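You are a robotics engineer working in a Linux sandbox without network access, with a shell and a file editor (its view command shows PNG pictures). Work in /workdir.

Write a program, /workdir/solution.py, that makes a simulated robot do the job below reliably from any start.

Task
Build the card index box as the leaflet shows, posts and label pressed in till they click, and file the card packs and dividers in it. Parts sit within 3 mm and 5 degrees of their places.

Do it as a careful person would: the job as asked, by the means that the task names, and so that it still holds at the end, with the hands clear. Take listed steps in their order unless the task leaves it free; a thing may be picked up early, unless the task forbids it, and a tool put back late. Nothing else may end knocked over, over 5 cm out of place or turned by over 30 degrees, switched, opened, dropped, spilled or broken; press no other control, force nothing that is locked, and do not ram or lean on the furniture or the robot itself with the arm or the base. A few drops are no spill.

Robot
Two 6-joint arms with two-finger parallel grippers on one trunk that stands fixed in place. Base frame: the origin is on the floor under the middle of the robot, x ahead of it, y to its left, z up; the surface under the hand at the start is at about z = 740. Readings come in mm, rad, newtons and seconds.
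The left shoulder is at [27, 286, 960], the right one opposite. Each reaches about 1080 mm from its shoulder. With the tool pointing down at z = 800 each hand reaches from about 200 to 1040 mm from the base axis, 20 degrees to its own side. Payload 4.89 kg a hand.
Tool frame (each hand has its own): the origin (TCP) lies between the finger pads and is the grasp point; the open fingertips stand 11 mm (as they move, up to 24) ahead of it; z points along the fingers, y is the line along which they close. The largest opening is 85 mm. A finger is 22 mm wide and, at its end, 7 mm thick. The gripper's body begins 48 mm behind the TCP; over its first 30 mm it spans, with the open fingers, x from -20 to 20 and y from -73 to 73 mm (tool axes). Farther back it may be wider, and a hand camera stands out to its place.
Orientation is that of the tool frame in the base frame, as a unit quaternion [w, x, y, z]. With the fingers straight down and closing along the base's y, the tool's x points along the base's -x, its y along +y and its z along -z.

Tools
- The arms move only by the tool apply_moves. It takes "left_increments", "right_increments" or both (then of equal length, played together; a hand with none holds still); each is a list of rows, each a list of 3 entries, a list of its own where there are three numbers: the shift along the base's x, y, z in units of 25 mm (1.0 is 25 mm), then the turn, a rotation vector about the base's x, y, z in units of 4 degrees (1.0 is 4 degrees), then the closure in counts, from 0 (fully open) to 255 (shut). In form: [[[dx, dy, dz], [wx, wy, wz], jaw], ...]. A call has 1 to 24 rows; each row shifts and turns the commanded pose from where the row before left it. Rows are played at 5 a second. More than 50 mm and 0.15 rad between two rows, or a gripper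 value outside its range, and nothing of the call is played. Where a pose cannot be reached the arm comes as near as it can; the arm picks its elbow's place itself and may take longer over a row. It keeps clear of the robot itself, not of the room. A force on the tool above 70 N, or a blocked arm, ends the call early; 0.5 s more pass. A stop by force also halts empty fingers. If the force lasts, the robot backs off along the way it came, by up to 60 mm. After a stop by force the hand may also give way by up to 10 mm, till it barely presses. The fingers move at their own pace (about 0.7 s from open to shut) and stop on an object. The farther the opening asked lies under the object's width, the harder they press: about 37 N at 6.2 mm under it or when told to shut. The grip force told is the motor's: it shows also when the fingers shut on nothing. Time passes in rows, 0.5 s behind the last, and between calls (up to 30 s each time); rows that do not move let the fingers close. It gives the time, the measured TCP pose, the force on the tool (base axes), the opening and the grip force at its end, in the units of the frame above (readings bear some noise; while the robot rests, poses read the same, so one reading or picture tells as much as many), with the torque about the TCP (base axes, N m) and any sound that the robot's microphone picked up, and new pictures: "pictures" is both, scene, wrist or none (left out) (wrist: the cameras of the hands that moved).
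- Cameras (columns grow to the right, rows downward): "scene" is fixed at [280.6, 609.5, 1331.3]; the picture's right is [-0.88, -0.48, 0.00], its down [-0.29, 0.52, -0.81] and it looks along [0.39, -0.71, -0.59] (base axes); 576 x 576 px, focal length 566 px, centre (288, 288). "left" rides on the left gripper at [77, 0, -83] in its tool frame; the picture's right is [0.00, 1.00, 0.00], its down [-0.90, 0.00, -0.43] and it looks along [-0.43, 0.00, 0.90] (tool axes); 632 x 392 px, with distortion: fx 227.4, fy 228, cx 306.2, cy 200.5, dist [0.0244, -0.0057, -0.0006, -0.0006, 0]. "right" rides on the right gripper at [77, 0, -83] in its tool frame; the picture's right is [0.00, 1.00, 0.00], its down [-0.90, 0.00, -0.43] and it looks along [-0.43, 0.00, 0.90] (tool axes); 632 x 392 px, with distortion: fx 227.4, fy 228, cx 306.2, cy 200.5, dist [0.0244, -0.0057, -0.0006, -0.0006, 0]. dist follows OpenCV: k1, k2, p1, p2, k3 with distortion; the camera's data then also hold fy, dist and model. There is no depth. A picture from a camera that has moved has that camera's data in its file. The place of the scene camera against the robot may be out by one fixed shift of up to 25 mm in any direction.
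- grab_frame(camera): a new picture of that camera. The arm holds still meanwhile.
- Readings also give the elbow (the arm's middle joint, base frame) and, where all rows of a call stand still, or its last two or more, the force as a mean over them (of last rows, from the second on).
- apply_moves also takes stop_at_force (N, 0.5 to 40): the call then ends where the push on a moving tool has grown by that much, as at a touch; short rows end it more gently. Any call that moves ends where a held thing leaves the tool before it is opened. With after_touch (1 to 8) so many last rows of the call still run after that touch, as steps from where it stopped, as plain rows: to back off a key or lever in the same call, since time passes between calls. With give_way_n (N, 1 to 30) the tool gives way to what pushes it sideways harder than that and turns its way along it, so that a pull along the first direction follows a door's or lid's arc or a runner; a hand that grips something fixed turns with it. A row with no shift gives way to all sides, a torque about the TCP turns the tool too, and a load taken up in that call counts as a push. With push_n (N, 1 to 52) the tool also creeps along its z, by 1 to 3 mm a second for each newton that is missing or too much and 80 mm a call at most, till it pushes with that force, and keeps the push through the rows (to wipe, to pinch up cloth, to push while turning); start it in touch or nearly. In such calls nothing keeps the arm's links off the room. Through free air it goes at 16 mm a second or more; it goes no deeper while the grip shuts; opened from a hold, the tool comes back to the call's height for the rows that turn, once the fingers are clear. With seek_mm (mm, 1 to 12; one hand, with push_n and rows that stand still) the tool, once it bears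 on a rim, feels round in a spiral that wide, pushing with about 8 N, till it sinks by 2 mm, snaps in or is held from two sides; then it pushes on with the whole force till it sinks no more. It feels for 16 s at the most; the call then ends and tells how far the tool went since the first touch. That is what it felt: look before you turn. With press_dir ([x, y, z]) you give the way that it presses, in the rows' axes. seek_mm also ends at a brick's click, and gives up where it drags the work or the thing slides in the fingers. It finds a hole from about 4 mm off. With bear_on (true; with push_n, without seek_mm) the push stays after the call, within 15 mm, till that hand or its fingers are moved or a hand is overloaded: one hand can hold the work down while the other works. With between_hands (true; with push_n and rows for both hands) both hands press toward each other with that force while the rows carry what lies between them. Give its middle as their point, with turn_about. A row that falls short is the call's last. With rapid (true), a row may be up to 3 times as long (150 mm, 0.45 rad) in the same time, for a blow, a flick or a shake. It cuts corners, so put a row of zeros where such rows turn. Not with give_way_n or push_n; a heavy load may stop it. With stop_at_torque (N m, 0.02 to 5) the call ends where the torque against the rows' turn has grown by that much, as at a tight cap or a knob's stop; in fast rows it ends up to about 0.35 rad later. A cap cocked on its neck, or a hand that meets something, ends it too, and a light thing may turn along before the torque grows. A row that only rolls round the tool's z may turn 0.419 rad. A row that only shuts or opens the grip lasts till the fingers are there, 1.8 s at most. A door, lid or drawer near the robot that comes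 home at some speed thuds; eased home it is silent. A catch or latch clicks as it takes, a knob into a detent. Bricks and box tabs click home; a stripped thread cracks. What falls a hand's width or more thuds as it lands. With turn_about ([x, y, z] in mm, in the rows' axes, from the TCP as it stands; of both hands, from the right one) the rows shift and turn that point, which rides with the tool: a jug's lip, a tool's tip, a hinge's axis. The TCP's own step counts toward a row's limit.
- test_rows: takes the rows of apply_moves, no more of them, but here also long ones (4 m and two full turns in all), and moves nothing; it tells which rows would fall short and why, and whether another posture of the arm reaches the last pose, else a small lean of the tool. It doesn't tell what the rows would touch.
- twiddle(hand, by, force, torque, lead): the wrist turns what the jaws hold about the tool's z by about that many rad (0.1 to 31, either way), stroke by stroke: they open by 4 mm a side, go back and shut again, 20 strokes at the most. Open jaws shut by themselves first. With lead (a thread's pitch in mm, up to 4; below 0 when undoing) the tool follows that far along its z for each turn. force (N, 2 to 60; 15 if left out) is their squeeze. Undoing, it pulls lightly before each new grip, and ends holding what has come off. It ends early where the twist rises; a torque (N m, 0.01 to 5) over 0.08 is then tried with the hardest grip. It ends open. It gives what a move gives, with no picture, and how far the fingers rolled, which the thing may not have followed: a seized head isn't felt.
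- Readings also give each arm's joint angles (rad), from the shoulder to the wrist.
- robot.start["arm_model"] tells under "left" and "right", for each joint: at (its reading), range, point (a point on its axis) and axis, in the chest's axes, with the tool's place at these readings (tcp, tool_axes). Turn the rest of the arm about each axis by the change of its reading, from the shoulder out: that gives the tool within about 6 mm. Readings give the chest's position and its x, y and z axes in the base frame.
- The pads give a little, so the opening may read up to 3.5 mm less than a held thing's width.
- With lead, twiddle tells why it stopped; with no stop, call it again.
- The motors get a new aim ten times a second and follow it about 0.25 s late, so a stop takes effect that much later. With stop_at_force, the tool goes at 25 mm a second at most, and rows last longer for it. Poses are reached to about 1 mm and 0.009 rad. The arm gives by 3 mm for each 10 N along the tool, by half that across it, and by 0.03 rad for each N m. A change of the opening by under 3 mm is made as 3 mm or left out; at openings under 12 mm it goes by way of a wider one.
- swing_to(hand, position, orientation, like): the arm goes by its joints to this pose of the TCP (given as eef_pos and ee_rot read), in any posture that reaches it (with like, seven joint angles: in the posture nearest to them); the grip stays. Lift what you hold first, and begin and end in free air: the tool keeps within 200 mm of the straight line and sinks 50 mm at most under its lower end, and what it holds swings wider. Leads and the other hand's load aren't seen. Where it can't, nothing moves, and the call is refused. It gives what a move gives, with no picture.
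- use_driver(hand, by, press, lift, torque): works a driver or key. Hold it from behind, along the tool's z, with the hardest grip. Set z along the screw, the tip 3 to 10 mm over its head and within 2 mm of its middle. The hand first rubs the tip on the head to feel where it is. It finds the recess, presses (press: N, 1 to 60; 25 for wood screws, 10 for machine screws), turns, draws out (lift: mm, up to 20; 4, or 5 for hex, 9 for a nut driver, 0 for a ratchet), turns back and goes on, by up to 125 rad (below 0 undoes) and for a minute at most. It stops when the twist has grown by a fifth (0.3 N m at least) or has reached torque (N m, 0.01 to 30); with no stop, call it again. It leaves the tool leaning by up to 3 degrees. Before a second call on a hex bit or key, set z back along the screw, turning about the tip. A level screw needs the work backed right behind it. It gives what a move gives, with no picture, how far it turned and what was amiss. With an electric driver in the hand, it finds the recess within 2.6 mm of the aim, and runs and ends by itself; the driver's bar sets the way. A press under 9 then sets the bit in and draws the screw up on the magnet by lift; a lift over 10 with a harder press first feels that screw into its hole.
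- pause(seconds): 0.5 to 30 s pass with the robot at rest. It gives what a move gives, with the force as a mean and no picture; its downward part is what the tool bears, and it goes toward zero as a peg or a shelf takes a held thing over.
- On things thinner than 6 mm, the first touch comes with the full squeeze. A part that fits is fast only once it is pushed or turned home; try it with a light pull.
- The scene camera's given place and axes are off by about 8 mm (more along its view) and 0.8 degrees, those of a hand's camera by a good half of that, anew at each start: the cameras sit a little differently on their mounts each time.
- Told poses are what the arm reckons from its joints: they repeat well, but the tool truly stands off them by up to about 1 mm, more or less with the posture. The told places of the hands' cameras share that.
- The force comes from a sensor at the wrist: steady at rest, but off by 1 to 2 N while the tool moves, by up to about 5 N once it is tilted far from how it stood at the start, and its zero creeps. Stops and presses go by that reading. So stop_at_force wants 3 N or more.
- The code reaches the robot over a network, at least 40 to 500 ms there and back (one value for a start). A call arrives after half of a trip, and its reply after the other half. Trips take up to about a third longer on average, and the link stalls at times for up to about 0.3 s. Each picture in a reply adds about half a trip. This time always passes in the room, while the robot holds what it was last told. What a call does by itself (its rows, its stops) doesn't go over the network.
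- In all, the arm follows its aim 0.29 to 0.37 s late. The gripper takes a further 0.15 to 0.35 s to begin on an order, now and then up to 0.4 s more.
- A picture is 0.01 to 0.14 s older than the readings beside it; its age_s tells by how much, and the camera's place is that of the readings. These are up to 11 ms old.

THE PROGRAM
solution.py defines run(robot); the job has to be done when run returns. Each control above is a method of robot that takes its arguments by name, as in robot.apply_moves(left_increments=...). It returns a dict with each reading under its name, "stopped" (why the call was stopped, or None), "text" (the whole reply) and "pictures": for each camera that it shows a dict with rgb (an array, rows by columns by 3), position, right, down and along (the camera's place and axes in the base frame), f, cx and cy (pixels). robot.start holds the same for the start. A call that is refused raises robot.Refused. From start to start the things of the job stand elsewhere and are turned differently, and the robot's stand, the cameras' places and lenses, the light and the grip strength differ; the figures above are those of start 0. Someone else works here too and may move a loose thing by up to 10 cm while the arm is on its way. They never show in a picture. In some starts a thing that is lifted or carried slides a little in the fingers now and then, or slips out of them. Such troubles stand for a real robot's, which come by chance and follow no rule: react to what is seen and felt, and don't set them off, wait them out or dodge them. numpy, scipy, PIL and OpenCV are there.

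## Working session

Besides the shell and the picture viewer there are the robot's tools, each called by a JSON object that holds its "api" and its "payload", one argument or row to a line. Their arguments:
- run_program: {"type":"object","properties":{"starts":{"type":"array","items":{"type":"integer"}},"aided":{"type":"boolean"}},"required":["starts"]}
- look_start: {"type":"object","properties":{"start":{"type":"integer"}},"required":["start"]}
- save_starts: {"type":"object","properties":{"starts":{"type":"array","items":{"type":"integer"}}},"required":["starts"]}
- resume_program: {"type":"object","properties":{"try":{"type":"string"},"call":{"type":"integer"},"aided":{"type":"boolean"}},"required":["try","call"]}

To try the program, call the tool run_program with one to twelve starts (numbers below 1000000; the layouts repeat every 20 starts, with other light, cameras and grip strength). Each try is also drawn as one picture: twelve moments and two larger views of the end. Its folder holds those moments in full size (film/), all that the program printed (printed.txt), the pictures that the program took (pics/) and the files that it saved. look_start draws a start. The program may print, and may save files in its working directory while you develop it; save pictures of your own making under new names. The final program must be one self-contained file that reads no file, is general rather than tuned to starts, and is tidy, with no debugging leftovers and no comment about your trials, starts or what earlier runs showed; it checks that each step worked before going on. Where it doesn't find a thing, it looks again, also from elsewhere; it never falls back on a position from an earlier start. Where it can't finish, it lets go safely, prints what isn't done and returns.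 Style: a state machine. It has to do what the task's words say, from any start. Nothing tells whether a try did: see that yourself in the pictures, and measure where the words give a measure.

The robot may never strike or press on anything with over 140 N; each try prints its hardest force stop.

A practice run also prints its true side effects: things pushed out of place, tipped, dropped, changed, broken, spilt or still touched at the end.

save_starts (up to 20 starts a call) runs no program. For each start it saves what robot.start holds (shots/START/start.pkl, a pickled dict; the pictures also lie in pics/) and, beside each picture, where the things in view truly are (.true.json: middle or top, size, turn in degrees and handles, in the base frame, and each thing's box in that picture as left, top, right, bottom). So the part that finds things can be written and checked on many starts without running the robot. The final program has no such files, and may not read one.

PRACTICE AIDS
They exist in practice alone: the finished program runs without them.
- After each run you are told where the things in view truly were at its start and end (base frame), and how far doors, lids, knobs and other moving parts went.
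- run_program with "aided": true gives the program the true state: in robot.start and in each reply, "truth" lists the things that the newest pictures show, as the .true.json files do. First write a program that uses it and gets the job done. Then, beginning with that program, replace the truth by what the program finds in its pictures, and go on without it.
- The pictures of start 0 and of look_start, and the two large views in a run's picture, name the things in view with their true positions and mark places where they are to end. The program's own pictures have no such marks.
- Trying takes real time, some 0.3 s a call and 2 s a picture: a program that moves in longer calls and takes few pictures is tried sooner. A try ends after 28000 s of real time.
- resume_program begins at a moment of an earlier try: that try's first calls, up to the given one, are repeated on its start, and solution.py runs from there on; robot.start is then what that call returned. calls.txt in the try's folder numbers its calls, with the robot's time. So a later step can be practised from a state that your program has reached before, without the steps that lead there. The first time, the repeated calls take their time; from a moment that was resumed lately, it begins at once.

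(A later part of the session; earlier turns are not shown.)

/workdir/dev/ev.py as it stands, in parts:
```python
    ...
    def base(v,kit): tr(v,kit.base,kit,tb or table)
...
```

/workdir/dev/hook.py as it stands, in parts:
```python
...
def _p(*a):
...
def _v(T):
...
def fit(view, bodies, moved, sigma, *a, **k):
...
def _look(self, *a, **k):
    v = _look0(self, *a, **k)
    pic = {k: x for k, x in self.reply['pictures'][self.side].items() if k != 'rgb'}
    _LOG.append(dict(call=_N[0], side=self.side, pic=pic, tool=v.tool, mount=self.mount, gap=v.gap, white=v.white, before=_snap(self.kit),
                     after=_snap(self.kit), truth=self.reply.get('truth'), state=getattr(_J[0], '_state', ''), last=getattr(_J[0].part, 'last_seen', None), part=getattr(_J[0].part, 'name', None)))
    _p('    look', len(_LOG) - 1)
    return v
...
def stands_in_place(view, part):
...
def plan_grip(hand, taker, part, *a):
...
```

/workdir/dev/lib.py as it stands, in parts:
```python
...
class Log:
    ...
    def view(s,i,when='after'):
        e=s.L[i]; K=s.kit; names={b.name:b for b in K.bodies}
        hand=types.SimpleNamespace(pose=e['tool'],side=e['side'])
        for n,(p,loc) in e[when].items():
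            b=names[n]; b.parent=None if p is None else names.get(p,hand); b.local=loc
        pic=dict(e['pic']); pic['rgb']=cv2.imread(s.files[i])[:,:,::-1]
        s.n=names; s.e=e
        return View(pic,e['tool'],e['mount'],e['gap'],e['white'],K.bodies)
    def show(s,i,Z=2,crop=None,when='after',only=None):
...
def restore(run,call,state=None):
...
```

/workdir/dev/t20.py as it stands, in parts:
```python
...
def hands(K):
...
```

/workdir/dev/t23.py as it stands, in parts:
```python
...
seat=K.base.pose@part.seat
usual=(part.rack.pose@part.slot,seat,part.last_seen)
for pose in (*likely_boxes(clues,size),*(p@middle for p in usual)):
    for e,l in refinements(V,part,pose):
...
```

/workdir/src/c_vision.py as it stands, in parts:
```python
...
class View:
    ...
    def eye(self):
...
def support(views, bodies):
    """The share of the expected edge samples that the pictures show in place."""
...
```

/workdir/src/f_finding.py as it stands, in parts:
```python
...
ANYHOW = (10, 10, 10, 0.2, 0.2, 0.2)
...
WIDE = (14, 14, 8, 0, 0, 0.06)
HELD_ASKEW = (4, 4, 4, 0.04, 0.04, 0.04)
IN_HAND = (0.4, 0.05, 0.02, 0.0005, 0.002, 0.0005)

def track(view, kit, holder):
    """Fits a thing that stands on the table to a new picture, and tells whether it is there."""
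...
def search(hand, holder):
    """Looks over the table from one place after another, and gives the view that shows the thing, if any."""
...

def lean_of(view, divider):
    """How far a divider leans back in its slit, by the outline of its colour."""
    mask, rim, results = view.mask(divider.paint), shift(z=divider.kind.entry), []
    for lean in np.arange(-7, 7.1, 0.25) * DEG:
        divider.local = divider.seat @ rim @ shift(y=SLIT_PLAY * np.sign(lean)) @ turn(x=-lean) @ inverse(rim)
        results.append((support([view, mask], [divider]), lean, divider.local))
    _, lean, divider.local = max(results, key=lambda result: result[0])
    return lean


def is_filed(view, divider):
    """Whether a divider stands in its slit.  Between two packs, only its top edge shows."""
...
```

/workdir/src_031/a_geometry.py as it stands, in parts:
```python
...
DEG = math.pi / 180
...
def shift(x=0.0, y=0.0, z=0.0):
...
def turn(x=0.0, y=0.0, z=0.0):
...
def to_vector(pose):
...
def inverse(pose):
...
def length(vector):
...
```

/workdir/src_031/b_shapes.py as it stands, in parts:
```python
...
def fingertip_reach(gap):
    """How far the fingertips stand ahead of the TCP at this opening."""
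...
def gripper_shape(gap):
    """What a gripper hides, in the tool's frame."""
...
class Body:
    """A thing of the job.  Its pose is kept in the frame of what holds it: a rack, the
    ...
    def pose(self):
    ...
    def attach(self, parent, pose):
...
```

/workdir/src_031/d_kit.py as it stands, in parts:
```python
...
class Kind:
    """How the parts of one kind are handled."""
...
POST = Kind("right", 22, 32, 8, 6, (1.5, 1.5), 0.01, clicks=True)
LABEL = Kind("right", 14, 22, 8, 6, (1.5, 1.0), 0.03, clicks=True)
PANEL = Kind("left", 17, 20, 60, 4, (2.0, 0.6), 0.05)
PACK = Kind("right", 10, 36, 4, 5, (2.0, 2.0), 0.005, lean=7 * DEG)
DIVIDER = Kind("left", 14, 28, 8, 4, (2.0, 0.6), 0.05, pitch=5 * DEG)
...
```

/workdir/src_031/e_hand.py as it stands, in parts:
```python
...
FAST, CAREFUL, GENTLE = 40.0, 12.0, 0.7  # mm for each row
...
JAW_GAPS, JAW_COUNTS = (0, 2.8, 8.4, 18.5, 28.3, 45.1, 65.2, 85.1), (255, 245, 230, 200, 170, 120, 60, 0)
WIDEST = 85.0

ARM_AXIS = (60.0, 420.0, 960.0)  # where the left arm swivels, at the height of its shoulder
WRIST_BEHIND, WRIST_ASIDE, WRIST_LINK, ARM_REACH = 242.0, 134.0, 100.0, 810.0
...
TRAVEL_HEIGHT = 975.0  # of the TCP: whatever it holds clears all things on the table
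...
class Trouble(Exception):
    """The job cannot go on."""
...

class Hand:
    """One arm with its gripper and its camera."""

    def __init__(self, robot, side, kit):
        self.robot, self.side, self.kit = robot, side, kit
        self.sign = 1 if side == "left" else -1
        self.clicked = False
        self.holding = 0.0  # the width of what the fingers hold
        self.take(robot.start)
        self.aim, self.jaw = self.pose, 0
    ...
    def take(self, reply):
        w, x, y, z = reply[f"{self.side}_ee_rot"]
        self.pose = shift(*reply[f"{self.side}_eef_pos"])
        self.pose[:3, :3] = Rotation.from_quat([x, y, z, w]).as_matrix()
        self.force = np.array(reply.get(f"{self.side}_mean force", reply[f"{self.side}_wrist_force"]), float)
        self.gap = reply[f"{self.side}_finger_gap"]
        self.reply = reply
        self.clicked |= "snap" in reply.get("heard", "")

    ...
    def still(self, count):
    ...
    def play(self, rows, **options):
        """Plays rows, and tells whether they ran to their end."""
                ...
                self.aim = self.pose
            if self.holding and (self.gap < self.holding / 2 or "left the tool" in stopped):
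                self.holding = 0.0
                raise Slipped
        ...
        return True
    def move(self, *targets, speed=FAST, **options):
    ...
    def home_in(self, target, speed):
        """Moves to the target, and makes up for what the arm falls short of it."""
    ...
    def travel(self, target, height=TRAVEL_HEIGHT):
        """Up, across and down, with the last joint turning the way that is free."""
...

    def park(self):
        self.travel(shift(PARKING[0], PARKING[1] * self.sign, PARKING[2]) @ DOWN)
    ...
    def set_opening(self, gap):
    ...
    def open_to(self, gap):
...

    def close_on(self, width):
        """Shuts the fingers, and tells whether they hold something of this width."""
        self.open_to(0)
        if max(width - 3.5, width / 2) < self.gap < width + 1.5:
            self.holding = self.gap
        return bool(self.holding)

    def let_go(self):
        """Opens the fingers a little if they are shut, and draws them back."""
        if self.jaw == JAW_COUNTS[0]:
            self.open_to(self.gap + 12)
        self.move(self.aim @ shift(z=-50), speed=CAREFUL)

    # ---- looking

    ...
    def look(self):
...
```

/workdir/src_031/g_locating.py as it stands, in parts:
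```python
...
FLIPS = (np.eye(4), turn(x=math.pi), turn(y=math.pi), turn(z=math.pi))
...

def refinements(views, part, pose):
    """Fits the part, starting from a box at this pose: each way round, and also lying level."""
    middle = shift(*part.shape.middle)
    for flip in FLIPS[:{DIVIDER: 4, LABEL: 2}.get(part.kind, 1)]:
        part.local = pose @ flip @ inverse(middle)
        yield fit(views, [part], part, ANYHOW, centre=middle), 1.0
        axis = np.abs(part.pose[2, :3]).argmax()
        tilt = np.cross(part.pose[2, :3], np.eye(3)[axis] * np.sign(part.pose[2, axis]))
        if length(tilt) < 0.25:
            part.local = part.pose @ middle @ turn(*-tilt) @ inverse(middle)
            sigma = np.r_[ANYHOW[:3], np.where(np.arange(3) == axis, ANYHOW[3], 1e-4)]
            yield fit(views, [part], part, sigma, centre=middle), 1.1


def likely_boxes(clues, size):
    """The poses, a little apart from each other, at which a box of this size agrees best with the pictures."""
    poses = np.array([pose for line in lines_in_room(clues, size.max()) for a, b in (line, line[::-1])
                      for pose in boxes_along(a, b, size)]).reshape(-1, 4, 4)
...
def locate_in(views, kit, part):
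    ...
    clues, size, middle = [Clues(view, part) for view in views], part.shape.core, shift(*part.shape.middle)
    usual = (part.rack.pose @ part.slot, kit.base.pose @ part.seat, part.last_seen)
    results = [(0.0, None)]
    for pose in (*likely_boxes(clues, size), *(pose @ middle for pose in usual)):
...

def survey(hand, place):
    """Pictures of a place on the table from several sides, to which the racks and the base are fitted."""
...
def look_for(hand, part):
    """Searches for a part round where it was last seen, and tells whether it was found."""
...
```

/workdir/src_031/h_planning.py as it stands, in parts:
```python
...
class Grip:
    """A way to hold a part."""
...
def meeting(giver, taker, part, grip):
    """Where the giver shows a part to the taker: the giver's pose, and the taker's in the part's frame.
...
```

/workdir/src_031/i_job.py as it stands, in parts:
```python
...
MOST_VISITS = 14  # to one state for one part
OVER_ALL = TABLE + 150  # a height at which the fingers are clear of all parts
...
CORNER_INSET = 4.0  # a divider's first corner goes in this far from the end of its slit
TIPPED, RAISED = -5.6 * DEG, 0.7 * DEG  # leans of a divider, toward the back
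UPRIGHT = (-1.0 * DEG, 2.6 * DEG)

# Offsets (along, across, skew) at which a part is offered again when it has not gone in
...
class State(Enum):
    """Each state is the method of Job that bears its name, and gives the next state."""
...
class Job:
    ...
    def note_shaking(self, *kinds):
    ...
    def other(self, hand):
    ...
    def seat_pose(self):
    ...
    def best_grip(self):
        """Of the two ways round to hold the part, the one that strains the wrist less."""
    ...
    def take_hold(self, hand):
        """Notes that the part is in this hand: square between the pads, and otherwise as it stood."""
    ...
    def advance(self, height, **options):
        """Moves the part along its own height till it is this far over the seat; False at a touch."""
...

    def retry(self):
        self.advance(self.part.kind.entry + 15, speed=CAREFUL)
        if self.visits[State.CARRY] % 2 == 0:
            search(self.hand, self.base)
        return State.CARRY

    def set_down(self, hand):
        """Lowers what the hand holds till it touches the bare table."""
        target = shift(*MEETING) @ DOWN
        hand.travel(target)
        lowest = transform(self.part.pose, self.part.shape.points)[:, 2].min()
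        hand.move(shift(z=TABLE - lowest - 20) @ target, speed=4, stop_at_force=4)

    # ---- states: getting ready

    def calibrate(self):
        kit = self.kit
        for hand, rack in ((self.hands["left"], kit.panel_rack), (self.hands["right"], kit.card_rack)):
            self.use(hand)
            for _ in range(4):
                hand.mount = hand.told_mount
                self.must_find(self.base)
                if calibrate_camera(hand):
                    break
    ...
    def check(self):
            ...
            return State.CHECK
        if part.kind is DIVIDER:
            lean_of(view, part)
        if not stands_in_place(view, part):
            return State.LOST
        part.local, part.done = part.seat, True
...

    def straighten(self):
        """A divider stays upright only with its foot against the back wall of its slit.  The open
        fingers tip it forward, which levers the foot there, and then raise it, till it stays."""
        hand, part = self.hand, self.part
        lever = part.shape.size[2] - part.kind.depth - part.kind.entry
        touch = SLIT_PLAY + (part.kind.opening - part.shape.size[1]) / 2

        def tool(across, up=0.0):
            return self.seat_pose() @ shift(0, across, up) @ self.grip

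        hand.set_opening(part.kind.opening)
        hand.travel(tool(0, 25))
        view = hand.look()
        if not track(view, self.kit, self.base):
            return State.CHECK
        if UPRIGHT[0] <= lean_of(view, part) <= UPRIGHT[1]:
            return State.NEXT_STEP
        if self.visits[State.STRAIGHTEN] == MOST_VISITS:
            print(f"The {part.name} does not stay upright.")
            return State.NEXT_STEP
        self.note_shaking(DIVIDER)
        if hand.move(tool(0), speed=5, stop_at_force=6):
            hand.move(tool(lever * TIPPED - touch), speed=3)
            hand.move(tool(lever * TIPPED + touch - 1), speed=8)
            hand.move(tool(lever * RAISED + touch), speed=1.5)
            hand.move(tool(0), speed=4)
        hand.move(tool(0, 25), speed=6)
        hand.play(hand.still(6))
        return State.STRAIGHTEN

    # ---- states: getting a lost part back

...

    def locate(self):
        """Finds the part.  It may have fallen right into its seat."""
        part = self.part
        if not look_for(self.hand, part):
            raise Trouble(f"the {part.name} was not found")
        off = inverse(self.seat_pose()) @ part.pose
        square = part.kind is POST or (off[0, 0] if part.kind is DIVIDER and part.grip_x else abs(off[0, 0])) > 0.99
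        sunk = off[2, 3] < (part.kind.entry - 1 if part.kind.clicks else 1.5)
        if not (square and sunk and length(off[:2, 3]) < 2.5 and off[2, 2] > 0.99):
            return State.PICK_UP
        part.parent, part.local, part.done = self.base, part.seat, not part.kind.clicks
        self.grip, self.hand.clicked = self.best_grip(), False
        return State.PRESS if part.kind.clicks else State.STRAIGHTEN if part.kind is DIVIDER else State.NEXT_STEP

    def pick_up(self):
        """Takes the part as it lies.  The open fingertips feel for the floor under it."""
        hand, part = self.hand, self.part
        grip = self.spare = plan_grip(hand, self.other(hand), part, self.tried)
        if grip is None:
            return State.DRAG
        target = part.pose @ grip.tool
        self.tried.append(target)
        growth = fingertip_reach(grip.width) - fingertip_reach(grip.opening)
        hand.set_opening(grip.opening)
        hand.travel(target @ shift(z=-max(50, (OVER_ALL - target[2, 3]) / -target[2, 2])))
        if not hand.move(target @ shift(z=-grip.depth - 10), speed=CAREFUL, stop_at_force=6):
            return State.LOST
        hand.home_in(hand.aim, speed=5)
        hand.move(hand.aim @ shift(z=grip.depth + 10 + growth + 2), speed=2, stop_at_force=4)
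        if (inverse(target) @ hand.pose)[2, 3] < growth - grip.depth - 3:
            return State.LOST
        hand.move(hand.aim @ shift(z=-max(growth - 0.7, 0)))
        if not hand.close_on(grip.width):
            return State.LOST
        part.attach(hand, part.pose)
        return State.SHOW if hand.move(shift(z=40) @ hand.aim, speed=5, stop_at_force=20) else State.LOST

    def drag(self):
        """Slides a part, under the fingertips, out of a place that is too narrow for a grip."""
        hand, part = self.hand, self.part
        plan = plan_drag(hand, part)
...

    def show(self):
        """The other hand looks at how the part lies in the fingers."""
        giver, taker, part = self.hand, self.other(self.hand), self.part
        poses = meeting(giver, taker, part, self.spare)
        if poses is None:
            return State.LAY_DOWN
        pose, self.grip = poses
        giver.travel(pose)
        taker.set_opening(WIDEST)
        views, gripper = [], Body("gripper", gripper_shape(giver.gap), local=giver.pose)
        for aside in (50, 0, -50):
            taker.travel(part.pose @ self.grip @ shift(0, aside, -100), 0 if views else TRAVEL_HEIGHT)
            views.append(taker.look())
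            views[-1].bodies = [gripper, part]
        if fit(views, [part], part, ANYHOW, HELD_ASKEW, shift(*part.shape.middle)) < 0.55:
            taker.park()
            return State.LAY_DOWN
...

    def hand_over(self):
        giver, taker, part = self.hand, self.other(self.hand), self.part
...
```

```bash
cd /workdir; cat > dev/sub.py <<'E'
def sub(f,a,b,n=1):
    f='/workdir/src/'+[x for x in __import__('os').listdir('/workdir/src') if x.startswith(f)][0]
    s=open(f).read(); assert s.count(a)==n,(f,a,s.count(a)); open(f,'w').write(s.replace(a,b))
def between(f,a,b,new):
    f='/workdir/src/'+[x for x in __import__('os').listdir('/workdir/src') if x.startswith(f)][0]
    s=open(f).read(); assert s.count(a)==1,(a,s.count(a)); i=s.index(a); j=s.index(b,i+1); open(f,'w').write(s[:i]+new+s[j:])
E
cd dev; python3 - <<'E'
from sub import *
sub('d_','PACK = Kind("right", 10, 36, 4, 5, (2.0, 2.0), 0.005, lean=7 * DEG)','PACK = Kind("right", 12, 36, 4, 5, (2.0, 2.0), 0.005, lean=6.5 * DEG)')
sub('e_','''        self.gap = reply[f"{self.side}_finger_gap"]
''','''        self.gap, self.squeeze = reply[f"{self.side}_finger_gap"], reply[f"{self.side}_gripper_force"]
''')
sub('e_','''            if self.holding and (self.gap < self.holding / 2 or "left the tool" in stopped):
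''','''            if self.holding and (self.gap < narrowest(self.holding) or "left the tool" in stopped):
''')
between('e_','    def close_on(self','    # ---- looking','''    def close_on(self, width):
        """Closes the fingers with their full force, and tells whether they hold something of this width."""
        self.open_to(max(width - FULL_SQUEEZE, 0))
        if narrowest(width) < self.gap < width + 1.5:
            self.holding = self.gap
        return bool(self.holding)

    def let_go(self):
        """Opens the fingers a little if they press on anything, and draws them back."""
        if self.holding or self.squeeze > 1:
            self.open_to(self.gap + 12)
        self.move(self.aim @ shift(z=-50), speed=CAREFUL)

''')
sub('e_','''WIDEST = 85.0
''','''WIDEST = 85.0
FULL_SQUEEZE = 8.0  # mm under a thing's width
''')
sub('e_','''class Hand:
''','''def narrowest(width):
    """The least opening that the fingers read while they hold a thing of this width."""
    return max(width - 3.5, width / 2)


class Hand:
''')
sub('f_','''HELD_ASKEW = (4, 4, 4, 0.04, 0.04, 0.04)
''','''HELD_ASKEW = (5, 4, 5, 0.04, 0.06, 0.04)
''')
sub('f_','''def lean_of(view, divider):''','''def find_in_hand(views, part, hand):
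    """Fits a part that may have slid or turned between the pads, and tells whether it is there."""
    before, results = part.local, []
    pinch = inverse(before) @ shift(z=fingertip_reach(hand.gap) - 5)
    for x, z, pitch in product((0, -8, 8), (0, 8), (0, -7, 7, -14, 14)):
        part.local = before @ pinch @ shift(x, 0, z) @ turn(y=pitch * DEG) @ inverse(pinch)
        results.append((fit(views, [part], part, ANYHOW, HELD_ASKEW, pinch), part.local))
    edges, best = max(results, key=lambda result: result[0])
    part.local = best if edges > 0.6 else before
    return edges > 0.6


def lean_of(view, divider):''')
between('g_','def refinements(','def likely_boxes','''def refinements(views, part, pose):
    """Fits the part, starting from a box at this pose: each way round, and also lying level."""
    middle = shift(*part.shape.middle)
    for flip in FLIPS[:{DIVIDER: 4, LABEL: 2}.get(part.kind, 1)]:
        part.local = pose @ flip @ inverse(middle)
        edges = fit(views, [part], part, ANYHOW, centre=middle)
        axis = np.abs(part.pose[2, :3]).argmax()
        tilt = np.cross(part.pose[2, :3], np.eye(3)[axis] * np.sign(part.pose[2, axis]))
        if axis == 2 or length(tilt) > 3.5 * DEG:
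            yield edges, 1.0
        if length(tilt) < 14 * DEG:
            part.local = part.pose @ middle @ turn(*-tilt) @ inverse(middle)
            sigma = np.r_[ANYHOW[:3], np.where(np.arange(3) == axis, ANYHOW[3], 1e-4)]
            yield fit(views, [part], part, sigma, centre=middle), 1.1


''')
sub('g_','''    usual = (part.rack.pose @ part.slot, kit.base.pose @ part.seat, part.last_seen)
''','''    usual = [holder.pose @ place @ turn(x=lean * DEG) for lean in range(-12, 13, 3)
             for holder, place in ((part.rack, part.slot), (kit.base, part.seat))] + [part.last_seen]
''')
sub('g_','''def survey(hand, place):''','''def sits_at(part, pose, height):
    """Whether a part stands the right way round at this pose, and less than this much above it."""
    off = inverse(pose) @ part.pose
    along = off[0, 0] if part.kind is DIVIDER and part.grip_x else abs(off[0, 0])
    return (part.kind is POST or along > 0.99) and off[2, 2] > 0.99 and length(off[:2, 3]) < 2.5 and off[2, 3] < height


def survey(hand, place):''')
sub('i_','''TIPPED, RAISED = -5.6 * DEG, 0.7 * DEG  # leans of a divider, toward the back
UPRIGHT = (-1.0 * DEG, 2.6 * DEG)
''','''UPRIGHT = 1.6 * DEG  # a divider that leans more may slide away
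LOOSE_GAP = 6.0  # of the fingers that set a divider upright
HEAVIEST = 3.5  # N; a greater load is more than the part
''')
between('i_','    def retry(self):','    def set_down','''    def retry(self):
        """Draws the part back.  By turns, the other hand looks at it or the base is searched for anew."""
        part = self.part
        self.advance(part.kind.entry + 15, speed=CAREFUL)
        if self.visits[State.CARRY] % 2:
            self.spare = Grip(self.grip, part.shape.size[1], part.kind.opening, part.kind.depth, fit_for_use=True)
            return State.SHOW
        search(self.hand, self.base)
        return State.CARRY

    def inspect(self, pose, grip):
        """Holds the part out at this pose for the other hand, which looks at it from behind this grip."""
        giver, taker, part = self.hand, self.other(self.hand), self.part
        giver.travel(pose)
        taker.set_opening(WIDEST)
        views, gripper = [], Body("gripper", gripper_shape(giver.gap), local=giver.pose)
        for aside in (50, 0, -50):
            taker.travel(part.pose @ grip @ shift(0, aside, -100), 0 if views else TRAVEL_HEIGHT)
            views.append(taker.look())
            views[-1].bodies = [gripper, part]
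        return find_in_hand(views, part, giver)

''')
sub('i_','''        if part.kind is DIVIDER:
            lean_of(view, part)
        if not stands_in_place(view, part):
''','''        if not (is_filed(view, part) if part.kind is DIVIDER else stands_in_place(view, part)):
''')
between('i_','    def straighten(self):','    # ---- states: getting a lost','''    def straighten(self):
        """A divider stays upright only if it is let go at rest.  The fingers, a little open, turn
        about its tab till they pinch it lightly, and then free it by turning back slowly."""
        hand, part = self.hand, self.part
        hand.set_opening(part.kind.opening)
        hand.travel(self.seat_pose() @ shift(z=25) @ self.grip)
        hand.play(hand.still(8))
        view = hand.look()
        if not track(view, self.kit, self.base):
            return State.CHECK
        if abs(lean_of(view, part)) < UPRIGHT:
            return State.NEXT_STEP
        if self.visits[State.STRAIGHTEN] == MOST_VISITS:
            print(f"The {part.name} does not stay upright.")
            return State.NEXT_STEP
        self.note_shaking(DIVIDER)
        if hand.move(self.seat_pose() @ self.grip, speed=5, stop_at_force=6):
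            hand.open_to(LOOSE_GAP)
            hand.home_in(hand.aim @ turn(z=7 * DEG), speed=5)
            for _ in range(12):
                if hand.squeeze < 0.8:
                    hand.move(hand.aim @ turn(z=0.6 * DEG))
            pinch = hand.aim
            hand.move(*(pinch @ turn(z=-back * DEG) for back in np.arange(0.25, 6, 0.25)))
            hand.open_to(LOOSE_GAP + 10)
        hand.move(shift(z=20) @ hand.aim, speed=5)
        return State.STRAIGHTEN

''')
between('i_','    def locate(self):','    def drag(self):','''    def locate(self):
        """Finds the part.  It may have fallen back into its slot, or right into its seat."""
        part = self.part
        if not look_for(self.hand, part):
            raise Trouble(f"the {part.name} was not found")
        if sits_at(part, part.rack.pose @ part.slot, 3) and self.visits[State.FIND] < 5:
            part.parent, part.local = part.rack, part.slot
            return State.FIND
        if not sits_at(part, self.seat_pose(), part.kind.entry - 1 if part.kind.clicks else 1.5):
            return State.PICK_UP
        part.parent, part.local, part.done = self.base, part.seat, not part.kind.clicks
        self.grip, self.hand.clicked = self.best_grip(), False
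        return State.PRESS if part.kind.clicks else State.STRAIGHTEN if part.kind is DIVIDER else State.NEXT_STEP

    def pick_up(self):
        """Takes the part as it lies.  The open fingertips feel for the floor under it."""
        hand, part = self.hand, self.part
        grip = self.spare = plan_grip(hand, self.other(hand), part, self.tried)
        if grip is None:
            return State.DRAG
        target = part.pose @ grip.tool
        self.tried.append(target)
        growth = fingertip_reach(grip.width) - fingertip_reach(grip.opening)
        hand.set_opening(grip.opening)
        hand.travel(target @ shift(z=-max(50, (OVER_ALL - target[2, 3]) / -target[2, 2])))
        unloaded = hand.load()
        if not hand.move(target @ shift(z=-grip.depth - 10), speed=CAREFUL, stop_at_force=6):
            return State.LOST
        hand.home_in(hand.aim, speed=5)
        hand.move(hand.aim @ shift(z=grip.depth + 10 + growth + 2), speed=2, stop_at_force=4)
        if (inverse(target) @ hand.pose)[2, 3] < growth - grip.depth - 3:
            return State.LOST
        hand.move(hand.aim @ shift(z=-max(growth - 0.7, 0)))
        if not hand.close_on(grip.width):
            return State.LOST
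        part.attach(hand, part.pose)
        taken = hand.aim
        if hand.move(shift(z=25) @ taken, speed=4, stop_at_force=10) and hand.load() - unloaded < HEAVIEST:
            return State.SHOW
        hand.move(taken, speed=4, stop_at_force=15)
        return State.LOST

''')
between('i_','    def show(self):','    def hand_over(self):','''    def show(self):
        """The other hand looks at how the part lies in the fingers."""
        giver, taker, grip = self.hand, self.other(self.hand), self.spare
        poses = meeting(giver, taker, self.part, grip)
        seen = poses is not None and self.inspect(*poses)
        if seen and not grip.fit_for_use:
            self.grip = poses[1]
            return State.HAND_OVER
        taker.park()
        if not (grip.fit_for_use and (seen or self.visits[State.SHOW] < 3)):
            return State.LAY_DOWN
        self.grip = grip.tool
        self.take_hold(giver)
        return State.CARRY

''')
sub('e_','''    def park(self):''','''    def load(self):
        """The weight on the hand, at rest."""
        self.play(self.still(3))
        return -self.force[2]

    def park(self):''')
E
python3 - <<'E'
s=open('/workdir/dev/hook.py').read()
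s=s.replace("_LOG.append(dict(call=_N[0],","_LOG.append(dict(hands={s: h.pose for s, h in _J[0].hands.items()}, call=_N[0],")
s+='''
_fih0 = find_in_hand
def find_in_hand(views, part, hand):
    b = part.local; _MUTE.append(1)
    try: r = _fih0(views, part, hand)
    finally: _MUTE.clear()
    P = shift(z=fingertip_reach(hand.gap) - 5)
    _p('    in hand', r, 'sup %.2f' % support(views, [part]), _v(inverse(P) @ part.local @ inverse(b) @ P)); return r
'''
open('/workdir/dev/hook.py','w').write(s)
s=open('/workdir/dev/lib.py').read()
s=s.replace("else names.get(p,hand); b.local","else names.get(p,hand if p==e['side'] or 'hands' not in e else types.SimpleNamespace(pose=e['hands'].get(p))); b.local")
open('/workdir/dev/lib.py','w').write(s)
E
cat > t27.py <<'E'
from lib import *
K,a,b,part,d=restore('031_start2',223,'lay_down'); pose=a.pose; gap=a.gap
g=Log('031_start2'); V=[g.view(i,'before') for i in (41,42,43)]; part=g.n['back panel']
H=types.SimpleNamespace(pose=pose,gap=gap); part.parent=H
for v in V: v.bodies=[Body('g',gripper_shape(gap),local=pose),part]
b=part.local; t=time.time(); print(find_in_hand(V,part,H),support(V,[part]),time.time()-t)
P = shift(z=fingertip_reach(gap) - 5); v=to_vector(inverse(P) @ part.local @ inverse(b) @ P); print(v[:3],v[3:]/DEG)
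E
python3 t27.py; sed -i 's/^usual=.*/usual=[seat@turn(x=l*DEG) for l in range(-12,13,3)]/; s/(\*likely_boxes(clues,size),/(/; s/(\*(p@middle for p in usual))/[p@middle for p in usual]/' t23.py; python3 t23.py
```

```text
True 0.9216589861751152 1.3723678588867188
[-0.07  0.56 12.45] [-0.64 -0.08 -0.01]
0.72 1.0 paint 0.08 True 361 496 [657.88 -14.82 790.61] [-0.   -0.21  0.98] box 19
0.56 1.1 paint 0.07 True 250 444 [657.61 -15.18 790.41] [-0. -0.  1.] box -39
0.77 1.0 paint 0.08 True 334 426 [657.45 -16.58 790.08] [-0.01 -0.15  0.99] box 6
0.56 1.1 paint 0.07 True 250 443 [657.6  -15.24 790.46] [-0. -0.  1.] box -39
0.56 1.0 paint 0.09 True 302 533 [658.63 -12.56 791.64] [-0.   -0.2   0.98] box -39
0.43 1.1 paint 0.07 True 202 470 [658.24 -13.65 791.38] [-0. -0.  1.] box -35
0.56 1.0 paint 0.07 True 254 450 [658.71 -12.79 790.68] [-0.   -0.08  1.  ] box -76
0.42 1.1 paint 0.07 True 201 470 [658.23 -13.66 791.36] [-0. -0.  1.] box -35
0.33 1.0 paint 0.07 True 161 487 [659.17 -11.43 787.28] [-0.    0.01  1.  ] box -112
0.35 1.1 paint 0.07 True 169 484 [658.87 -12.1  788.84] [-0. -0.  1.] box -71
0.40 1.0 paint 0.05 True 206 515 [660.02  -8.19 788.69] [0.01 0.09 1.  ] box -60
0.28 1.1 paint 0.07 True 140 504 [660.05  -8.59 789.04] [0. 0. 1.] box -107
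0.35 1.0 paint 0.05 True 184 515 [660.23  -5.54 788.64] [0.03 0.05 1.  ] box -38
0.42 1.1 paint 0.05 True 214 510 [661.1   -4.81 787.45] [0. 0. 1.] box -17
0.33 1.0 paint 0.03 True 179 530 [661.75  -3.14 788.1 ] [0.01 0.12 0.99] box -101
0.42 1.1 paint 0.05 True 215 510 [661.14  -4.82 787.46] [0. 0. 1.] box -17
0.39 1.0 paint 0.00 True 221 555 [662.34  -1.84 788.94] [-0.01  0.2   0.98] box -154
0.39 1.1 paint 0.03 True 212 541 [661.55  -1.79 792.55] [-0.  0.  1.] box -32
```

```bash
cd /workdir; ls; ls src dev; wc -l src/*.py; cat dev/build.sh; cat dev/hook.py
```

```text
dev
pics
runs
shots
solution.py
src
src_018
src_027
src_031
start0
dev:
brief.py
build.sh
cam.py
draw.py
ds.py
ev.py
ev1.py
ev2.py
fing.py
fing2.py
fit0.py
flow.py
found.pkl
he0.py
hook.py
inhand.py
inj.py
lib.py
m.py
pnp.pkl
rect.py
show.py
slides.py
sub.py
t1.py
t10.py
t11.py
t12.py
t13.py
t14.py
t15.py
t16.py
t17.py
t18.py
t19.py
t2.py
t20.py
t22.py
t23.py
t24.py
t25.py
t26.py
t27.py
t3.py
t4.py
t5.py
t6.py
t7.py
t8.py
t9.py
tstat.py
x1.py
x10.py
x2.py
x3.py
x4.py
x5.py
x6.py
x7.py
x8.py
x9.py
xlib.py

src:
a_geometry.py
b_shapes.py
c_vision.py
d_kit.py
e_hand.py
f_finding.py
g_locating.py
h_planning.py
i_job.py
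   72 src/a_geometry.py
  203 src/b_shapes.py
  323 src/c_vision.py
   96 src/d_kit.py
  186 src/e_hand.py
  139 src/f_finding.py
  248 src/g_locating.py
  154 src/h_planning.py
  537 src/i_job.py
 1958 total
#!/bin/bash
# usage: build.sh [extra.py ...] (development build) | build.sh final
cd /workdir
if [ "$1" = final ]; then cat src/[0a-y]_*.py > solution.py; else cat src/[0a-y]_*.py dev/hook.py "$@" > solution.py; fi
python3 -m py_compile solution.py && rm -rf __pycache__


# ======================= development hooks =======================
import pickle as _pk, time as _tm
np.set_printoptions(precision=2, suppress=True, linewidth=220)
_LOG = []; _N = [0]; _J = [None]; _T0 = _tm.process_time()
_QUIET = []; _MUTE = []; _TX = []; _CAP = 1100
def _p(*a):
    _QUIET.append(' '.join(str(x) for x in a))
def _snap(kit):
    return {b.name: (getattr(b.parent, 'name', getattr(b.parent, 'side', None)), None if b.local is None else b.local.copy()) for b in kit.bodies}
def _v(T):
    v = to_vector(T); return np.r_[v[:3], v[3:] / DEG]
_fit0 = fit
def fit(view, bodies, moved, sigma, *a, **k):
    before = moved.local
    s = _fit0(view, bodies, moved, sigma, *a, **k)
    if not _MUTE: _p('      fit', moved.name, len(bodies), 'sup %.2f' % s, _v(inverse(before) @ moved.local))
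    if _LOG: _LOG[-1]['after'] = _snap(_J[0].kit)
    return s
_solve0 = solve_mount
def solve_mount(*a):
    r = _solve0(*a); _p('      mount', _v(inverse(a[1]) @ r[0]), 'z %.1f misfit %.2f' % (r[1][2, 3], r[2])); return r
_look0 = Hand.look
def _look(self, *a, **k):
    v = _look0(self, *a, **k)
    pic = {k: x for k, x in self.reply['pictures'][self.side].items() if k != 'rgb'}
    _LOG.append(dict(hands={s: h.pose for s, h in _J[0].hands.items()}, call=_N[0], side=self.side, pic=pic, tool=v.tool, mount=self.mount, gap=v.gap, white=v.white, before=_snap(self.kit),
                     after=_snap(self.kit), truth=self.reply.get('truth'), state=getattr(_J[0], '_state', ''), last=getattr(_J[0].part, 'last_seen', None), part=getattr(_J[0].part, 'name', None)))
    _p('    look', len(_LOG) - 1)
    return v
Hand.look = _look
class _Robot:
    def __init__(s, r): s._r = r; s.start = r.start; s.Refused = r.Refused
    def __getattr__(s, n):
        f = getattr(s._r, n)
        def g(**k):
            if _N[0] >= _CAP: raise RuntimeError('development cap on calls')
            r = f(**k); _N[0] += 1
            for h in ('left', 'right'):
                if h + '_increments' in k:
                    H = _J[0].hands[h]; P = np.array(r[h + '_eef_pos'])
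                    snd = {a: b for a, b in r.items() if not a.startswith(('left', 'right', 'chest')) and a not in ('text', 'stopped', 'truth', 'pictures', 'time_s')}; _TX.append((_N[0], r['text']))
                    _p('   #%d t%.0f' % (_N[0], r['time_s']), h[0], len(k[h + '_increments']), {a: b for a, b in k.items() if 'incr' not in a and a != 'pictures'} or '',
                       P, 'e', P - H.aim[:3, 3], 'F', np.array(r[h + '_wrist_force']), 'T', np.array(r[h + '_ft_torque']), 'gap', r[h + '_finger_gap'], r[h + '_gripper_force'], (r['stopped'] or '').replace('the force on the tool changed by as much as was asked', 'touch')[:60], snd or '')
            return r
        return g
def _wrap(name):
    f = getattr(Job, name)
    def g(self):
        _p(name.upper(), getattr(self.part, 'name', ''), '@%d' % _N[0]); self._state = name; _STATES.append((_N[0], name, _save(self)))
        if _RESUME and name == 'calibrate': return _restore(self)
        r = f(self)
        if self.part is not None and self.part.known and self.base.known and name in ('align', 'press', 'check', 'release'):
            _p('  -> off seat', _v(inverse(self.base.pose @ self.part.seat) @ self.part.pose))
        if name in ('find', 'carry', 'align', 'check', 'locate', 'show') and _LOG and _LOG[-1]['truth'] and self.part.known:
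            _p('  -> truth', _truth(self.part), 'base', _truth(self.base))
        return r
    setattr(Job, name, g)
def _truth(b):
    c = transform(b.pose, [0, 0, b.shape.size[2] / 2])
    T = [t for t in _LOG[-1]['truth'] if sorted(t.get('size', [])) == sorted(b.shape.size.tolist())]
    if not T: return None
    t = min(T, key=lambda t: length(t['centre'] - c))
    return np.round(np.r_[(t['centre'] - c) @ b.pose[:3, :3], (t['yaw'] - heading(b.pose) / DEG + 90) % 180 - 90, t['tilt']], 1)
for _s in State:
    if hasattr(Job, _s.name.lower()): _wrap(_s.name.lower())
_STATES = []; _RESUME = None
def _save(j):
    return dict(kit=_snap(j.kit), back=j.kit.back, parts={p.name: (p.done, p.last_seen) for p in j.kit.parts},
        hands={s: {k: v for k, v in vars(h).items() if k not in ('robot', 'kit', 'reply')} for s, h in j.hands.items()},
        hand=getattr(j.hand, 'side', None), part=getattr(j.part, 'name', None), grip=j.grip, held=j.held, tried=list(j.tried),
        spare=j.spare and dict(vars(j.spare)), shaken=[p.name for p in j.shaken], dropped=list(_DROPPED))
_DROPPED = []
def _restore(j):
    n, name, d = [e for e in _pk.load(open('/workdir/runs/%s/states.pkl' % _RESUME[0], 'rb')) if e[0] == _RESUME[1]][0]
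    names = {b.name: b for b in j.kit.bodies}; names.update(j.hands)
    for k, (p, loc) in d['kit'].items(): names[k].parent, names[k].local = names.get(p), loc
    for k, v in d['parts'].items(): names[k].done, names[k].last_seen = v
    for s, v in d['hands'].items(): vars(j.hands[s]).update(v)
    j.kit.back, j.hand, j.part, j.grip, j.held, j.tried = d['back'], names[d['hand']], names[d['part']], d['grip'], d['held'], d['tried']
    j.spare = d['spare'] and Grip(**d['spare']); j.shaken = [names[k] for k in d['shaken']]; _DROPPED[:] = d['dropped']
    _N[0] = n
    return State[(_RESUME[2] if len(_RESUME) > 2 else name).upper()]
def run(robot):
    r = _Robot(robot)
    if _RESUME: r.start = _pk.load(open('/workdir/runs/%s/start.pkl' % _RESUME[0], 'rb'))
    _pk.dump({**r.start, 'pictures': {c: {k: v for k, v in p.items() if k != 'rgb'} for c, p in r.start['pictures'].items()}}, open('start.pkl', 'wb'))
    job = _J[0] = Job(r)
    try:
        _DEV(job) if '_DEV' in globals() else job.run()
    finally:
        _pk.dump(_STATES, open('states.pkl', 'wb')); _pk.dump(_LOG, open('log.pkl', 'wb')); open('trace.txt', 'w').write('\n'.join(_QUIET) + '\n')
        open('texts.txt', 'w').write('\n'.join('#%d\n%s' % t for t in _TX))
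        print('cpu %.0f s, %d calls, %d looks' % (_tm.process_time() - _T0, _N[0], len(_LOG)))

_h0 = Job.height_over_seat
def _h(self):
    L = self.leading_point(); v = _v(inverse(self.base.pose @ self.part.seat @ L) @ self.part.pose @ L)
    line = '    at %s' % v
    if _QUIET[-1] != line: _p(line)
    return _h0(self)
Job.height_over_seat = _h

_l0 = lean_of
def lean_of(view, d):
    r = _l0(view, d); _LOG[-1]['after'] = _snap(_J[0].kit)
    _p('    lean', d.name, '%.2f' % (r / DEG), 'sup %.2f' % support([view], [d]), _truth(d) if _LOG[-1]['truth'] else '')
    return r
_s0 = stands_in_place
def stands_in_place(view, part):
    r = _s0(view, part); _p('    present', part.name, _J[0]._state, r, '%.2f %.2f' % (support([view], [part]), view.paint_share(part)))
    return r

_loc0 = locate_in
def locate_in(views, kit, part):
    _MUTE.append(1)
    try: r = _loc0(views, kit, part)
    finally: _MUTE.clear()
    _LOG[-1]['after'] = _snap(_J[0].kit)
    _p('    located', r and (transform(part.pose, part.shape.middle), part.pose[2, :3], 'sup %.2f' % support(views, [part])))
    return r
_plan0 = plan_grip
def plan_grip(hand, taker, part, *a):
    G = _plan0(hand, taker, part, *a)
    if G is None: _p('    plan none'); return G
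    T = part.pose @ G.tool; B = hand_boxes(G.width, G.opening)
    _p('    plan', 'USE' if G.fit_for_use else 'w%d' % G.width, 'o%d d%d' % (G.opening, G.depth), 'tip', np.round(transform(G.tool, [0, 0, fingertip_reach(G.width)])), 'tilt %.0f' % (math.acos(min(1, -T[2, 2])) / DEG),
       'clr %.1f %.1f' % (clearance(T[None], B, floors(hand.kit))[0], clearance(T[None], B, things(hand.kit, part))[0]), 'at', T[:3, 3])
    return G

_fih0 = find_in_hand
def find_in_hand(views, part, hand):
    b = part.local; _MUTE.append(1)
    try: r = _fih0(views, part, hand)
    finally: _MUTE.clear()
    P = shift(z=fingertip_reach(hand.gap) - 5)
    _p('    in hand', r, 'sup %.2f' % support(views, [part]), _v(inverse(P) @ part.local @ inverse(b) @ P)); return r
```

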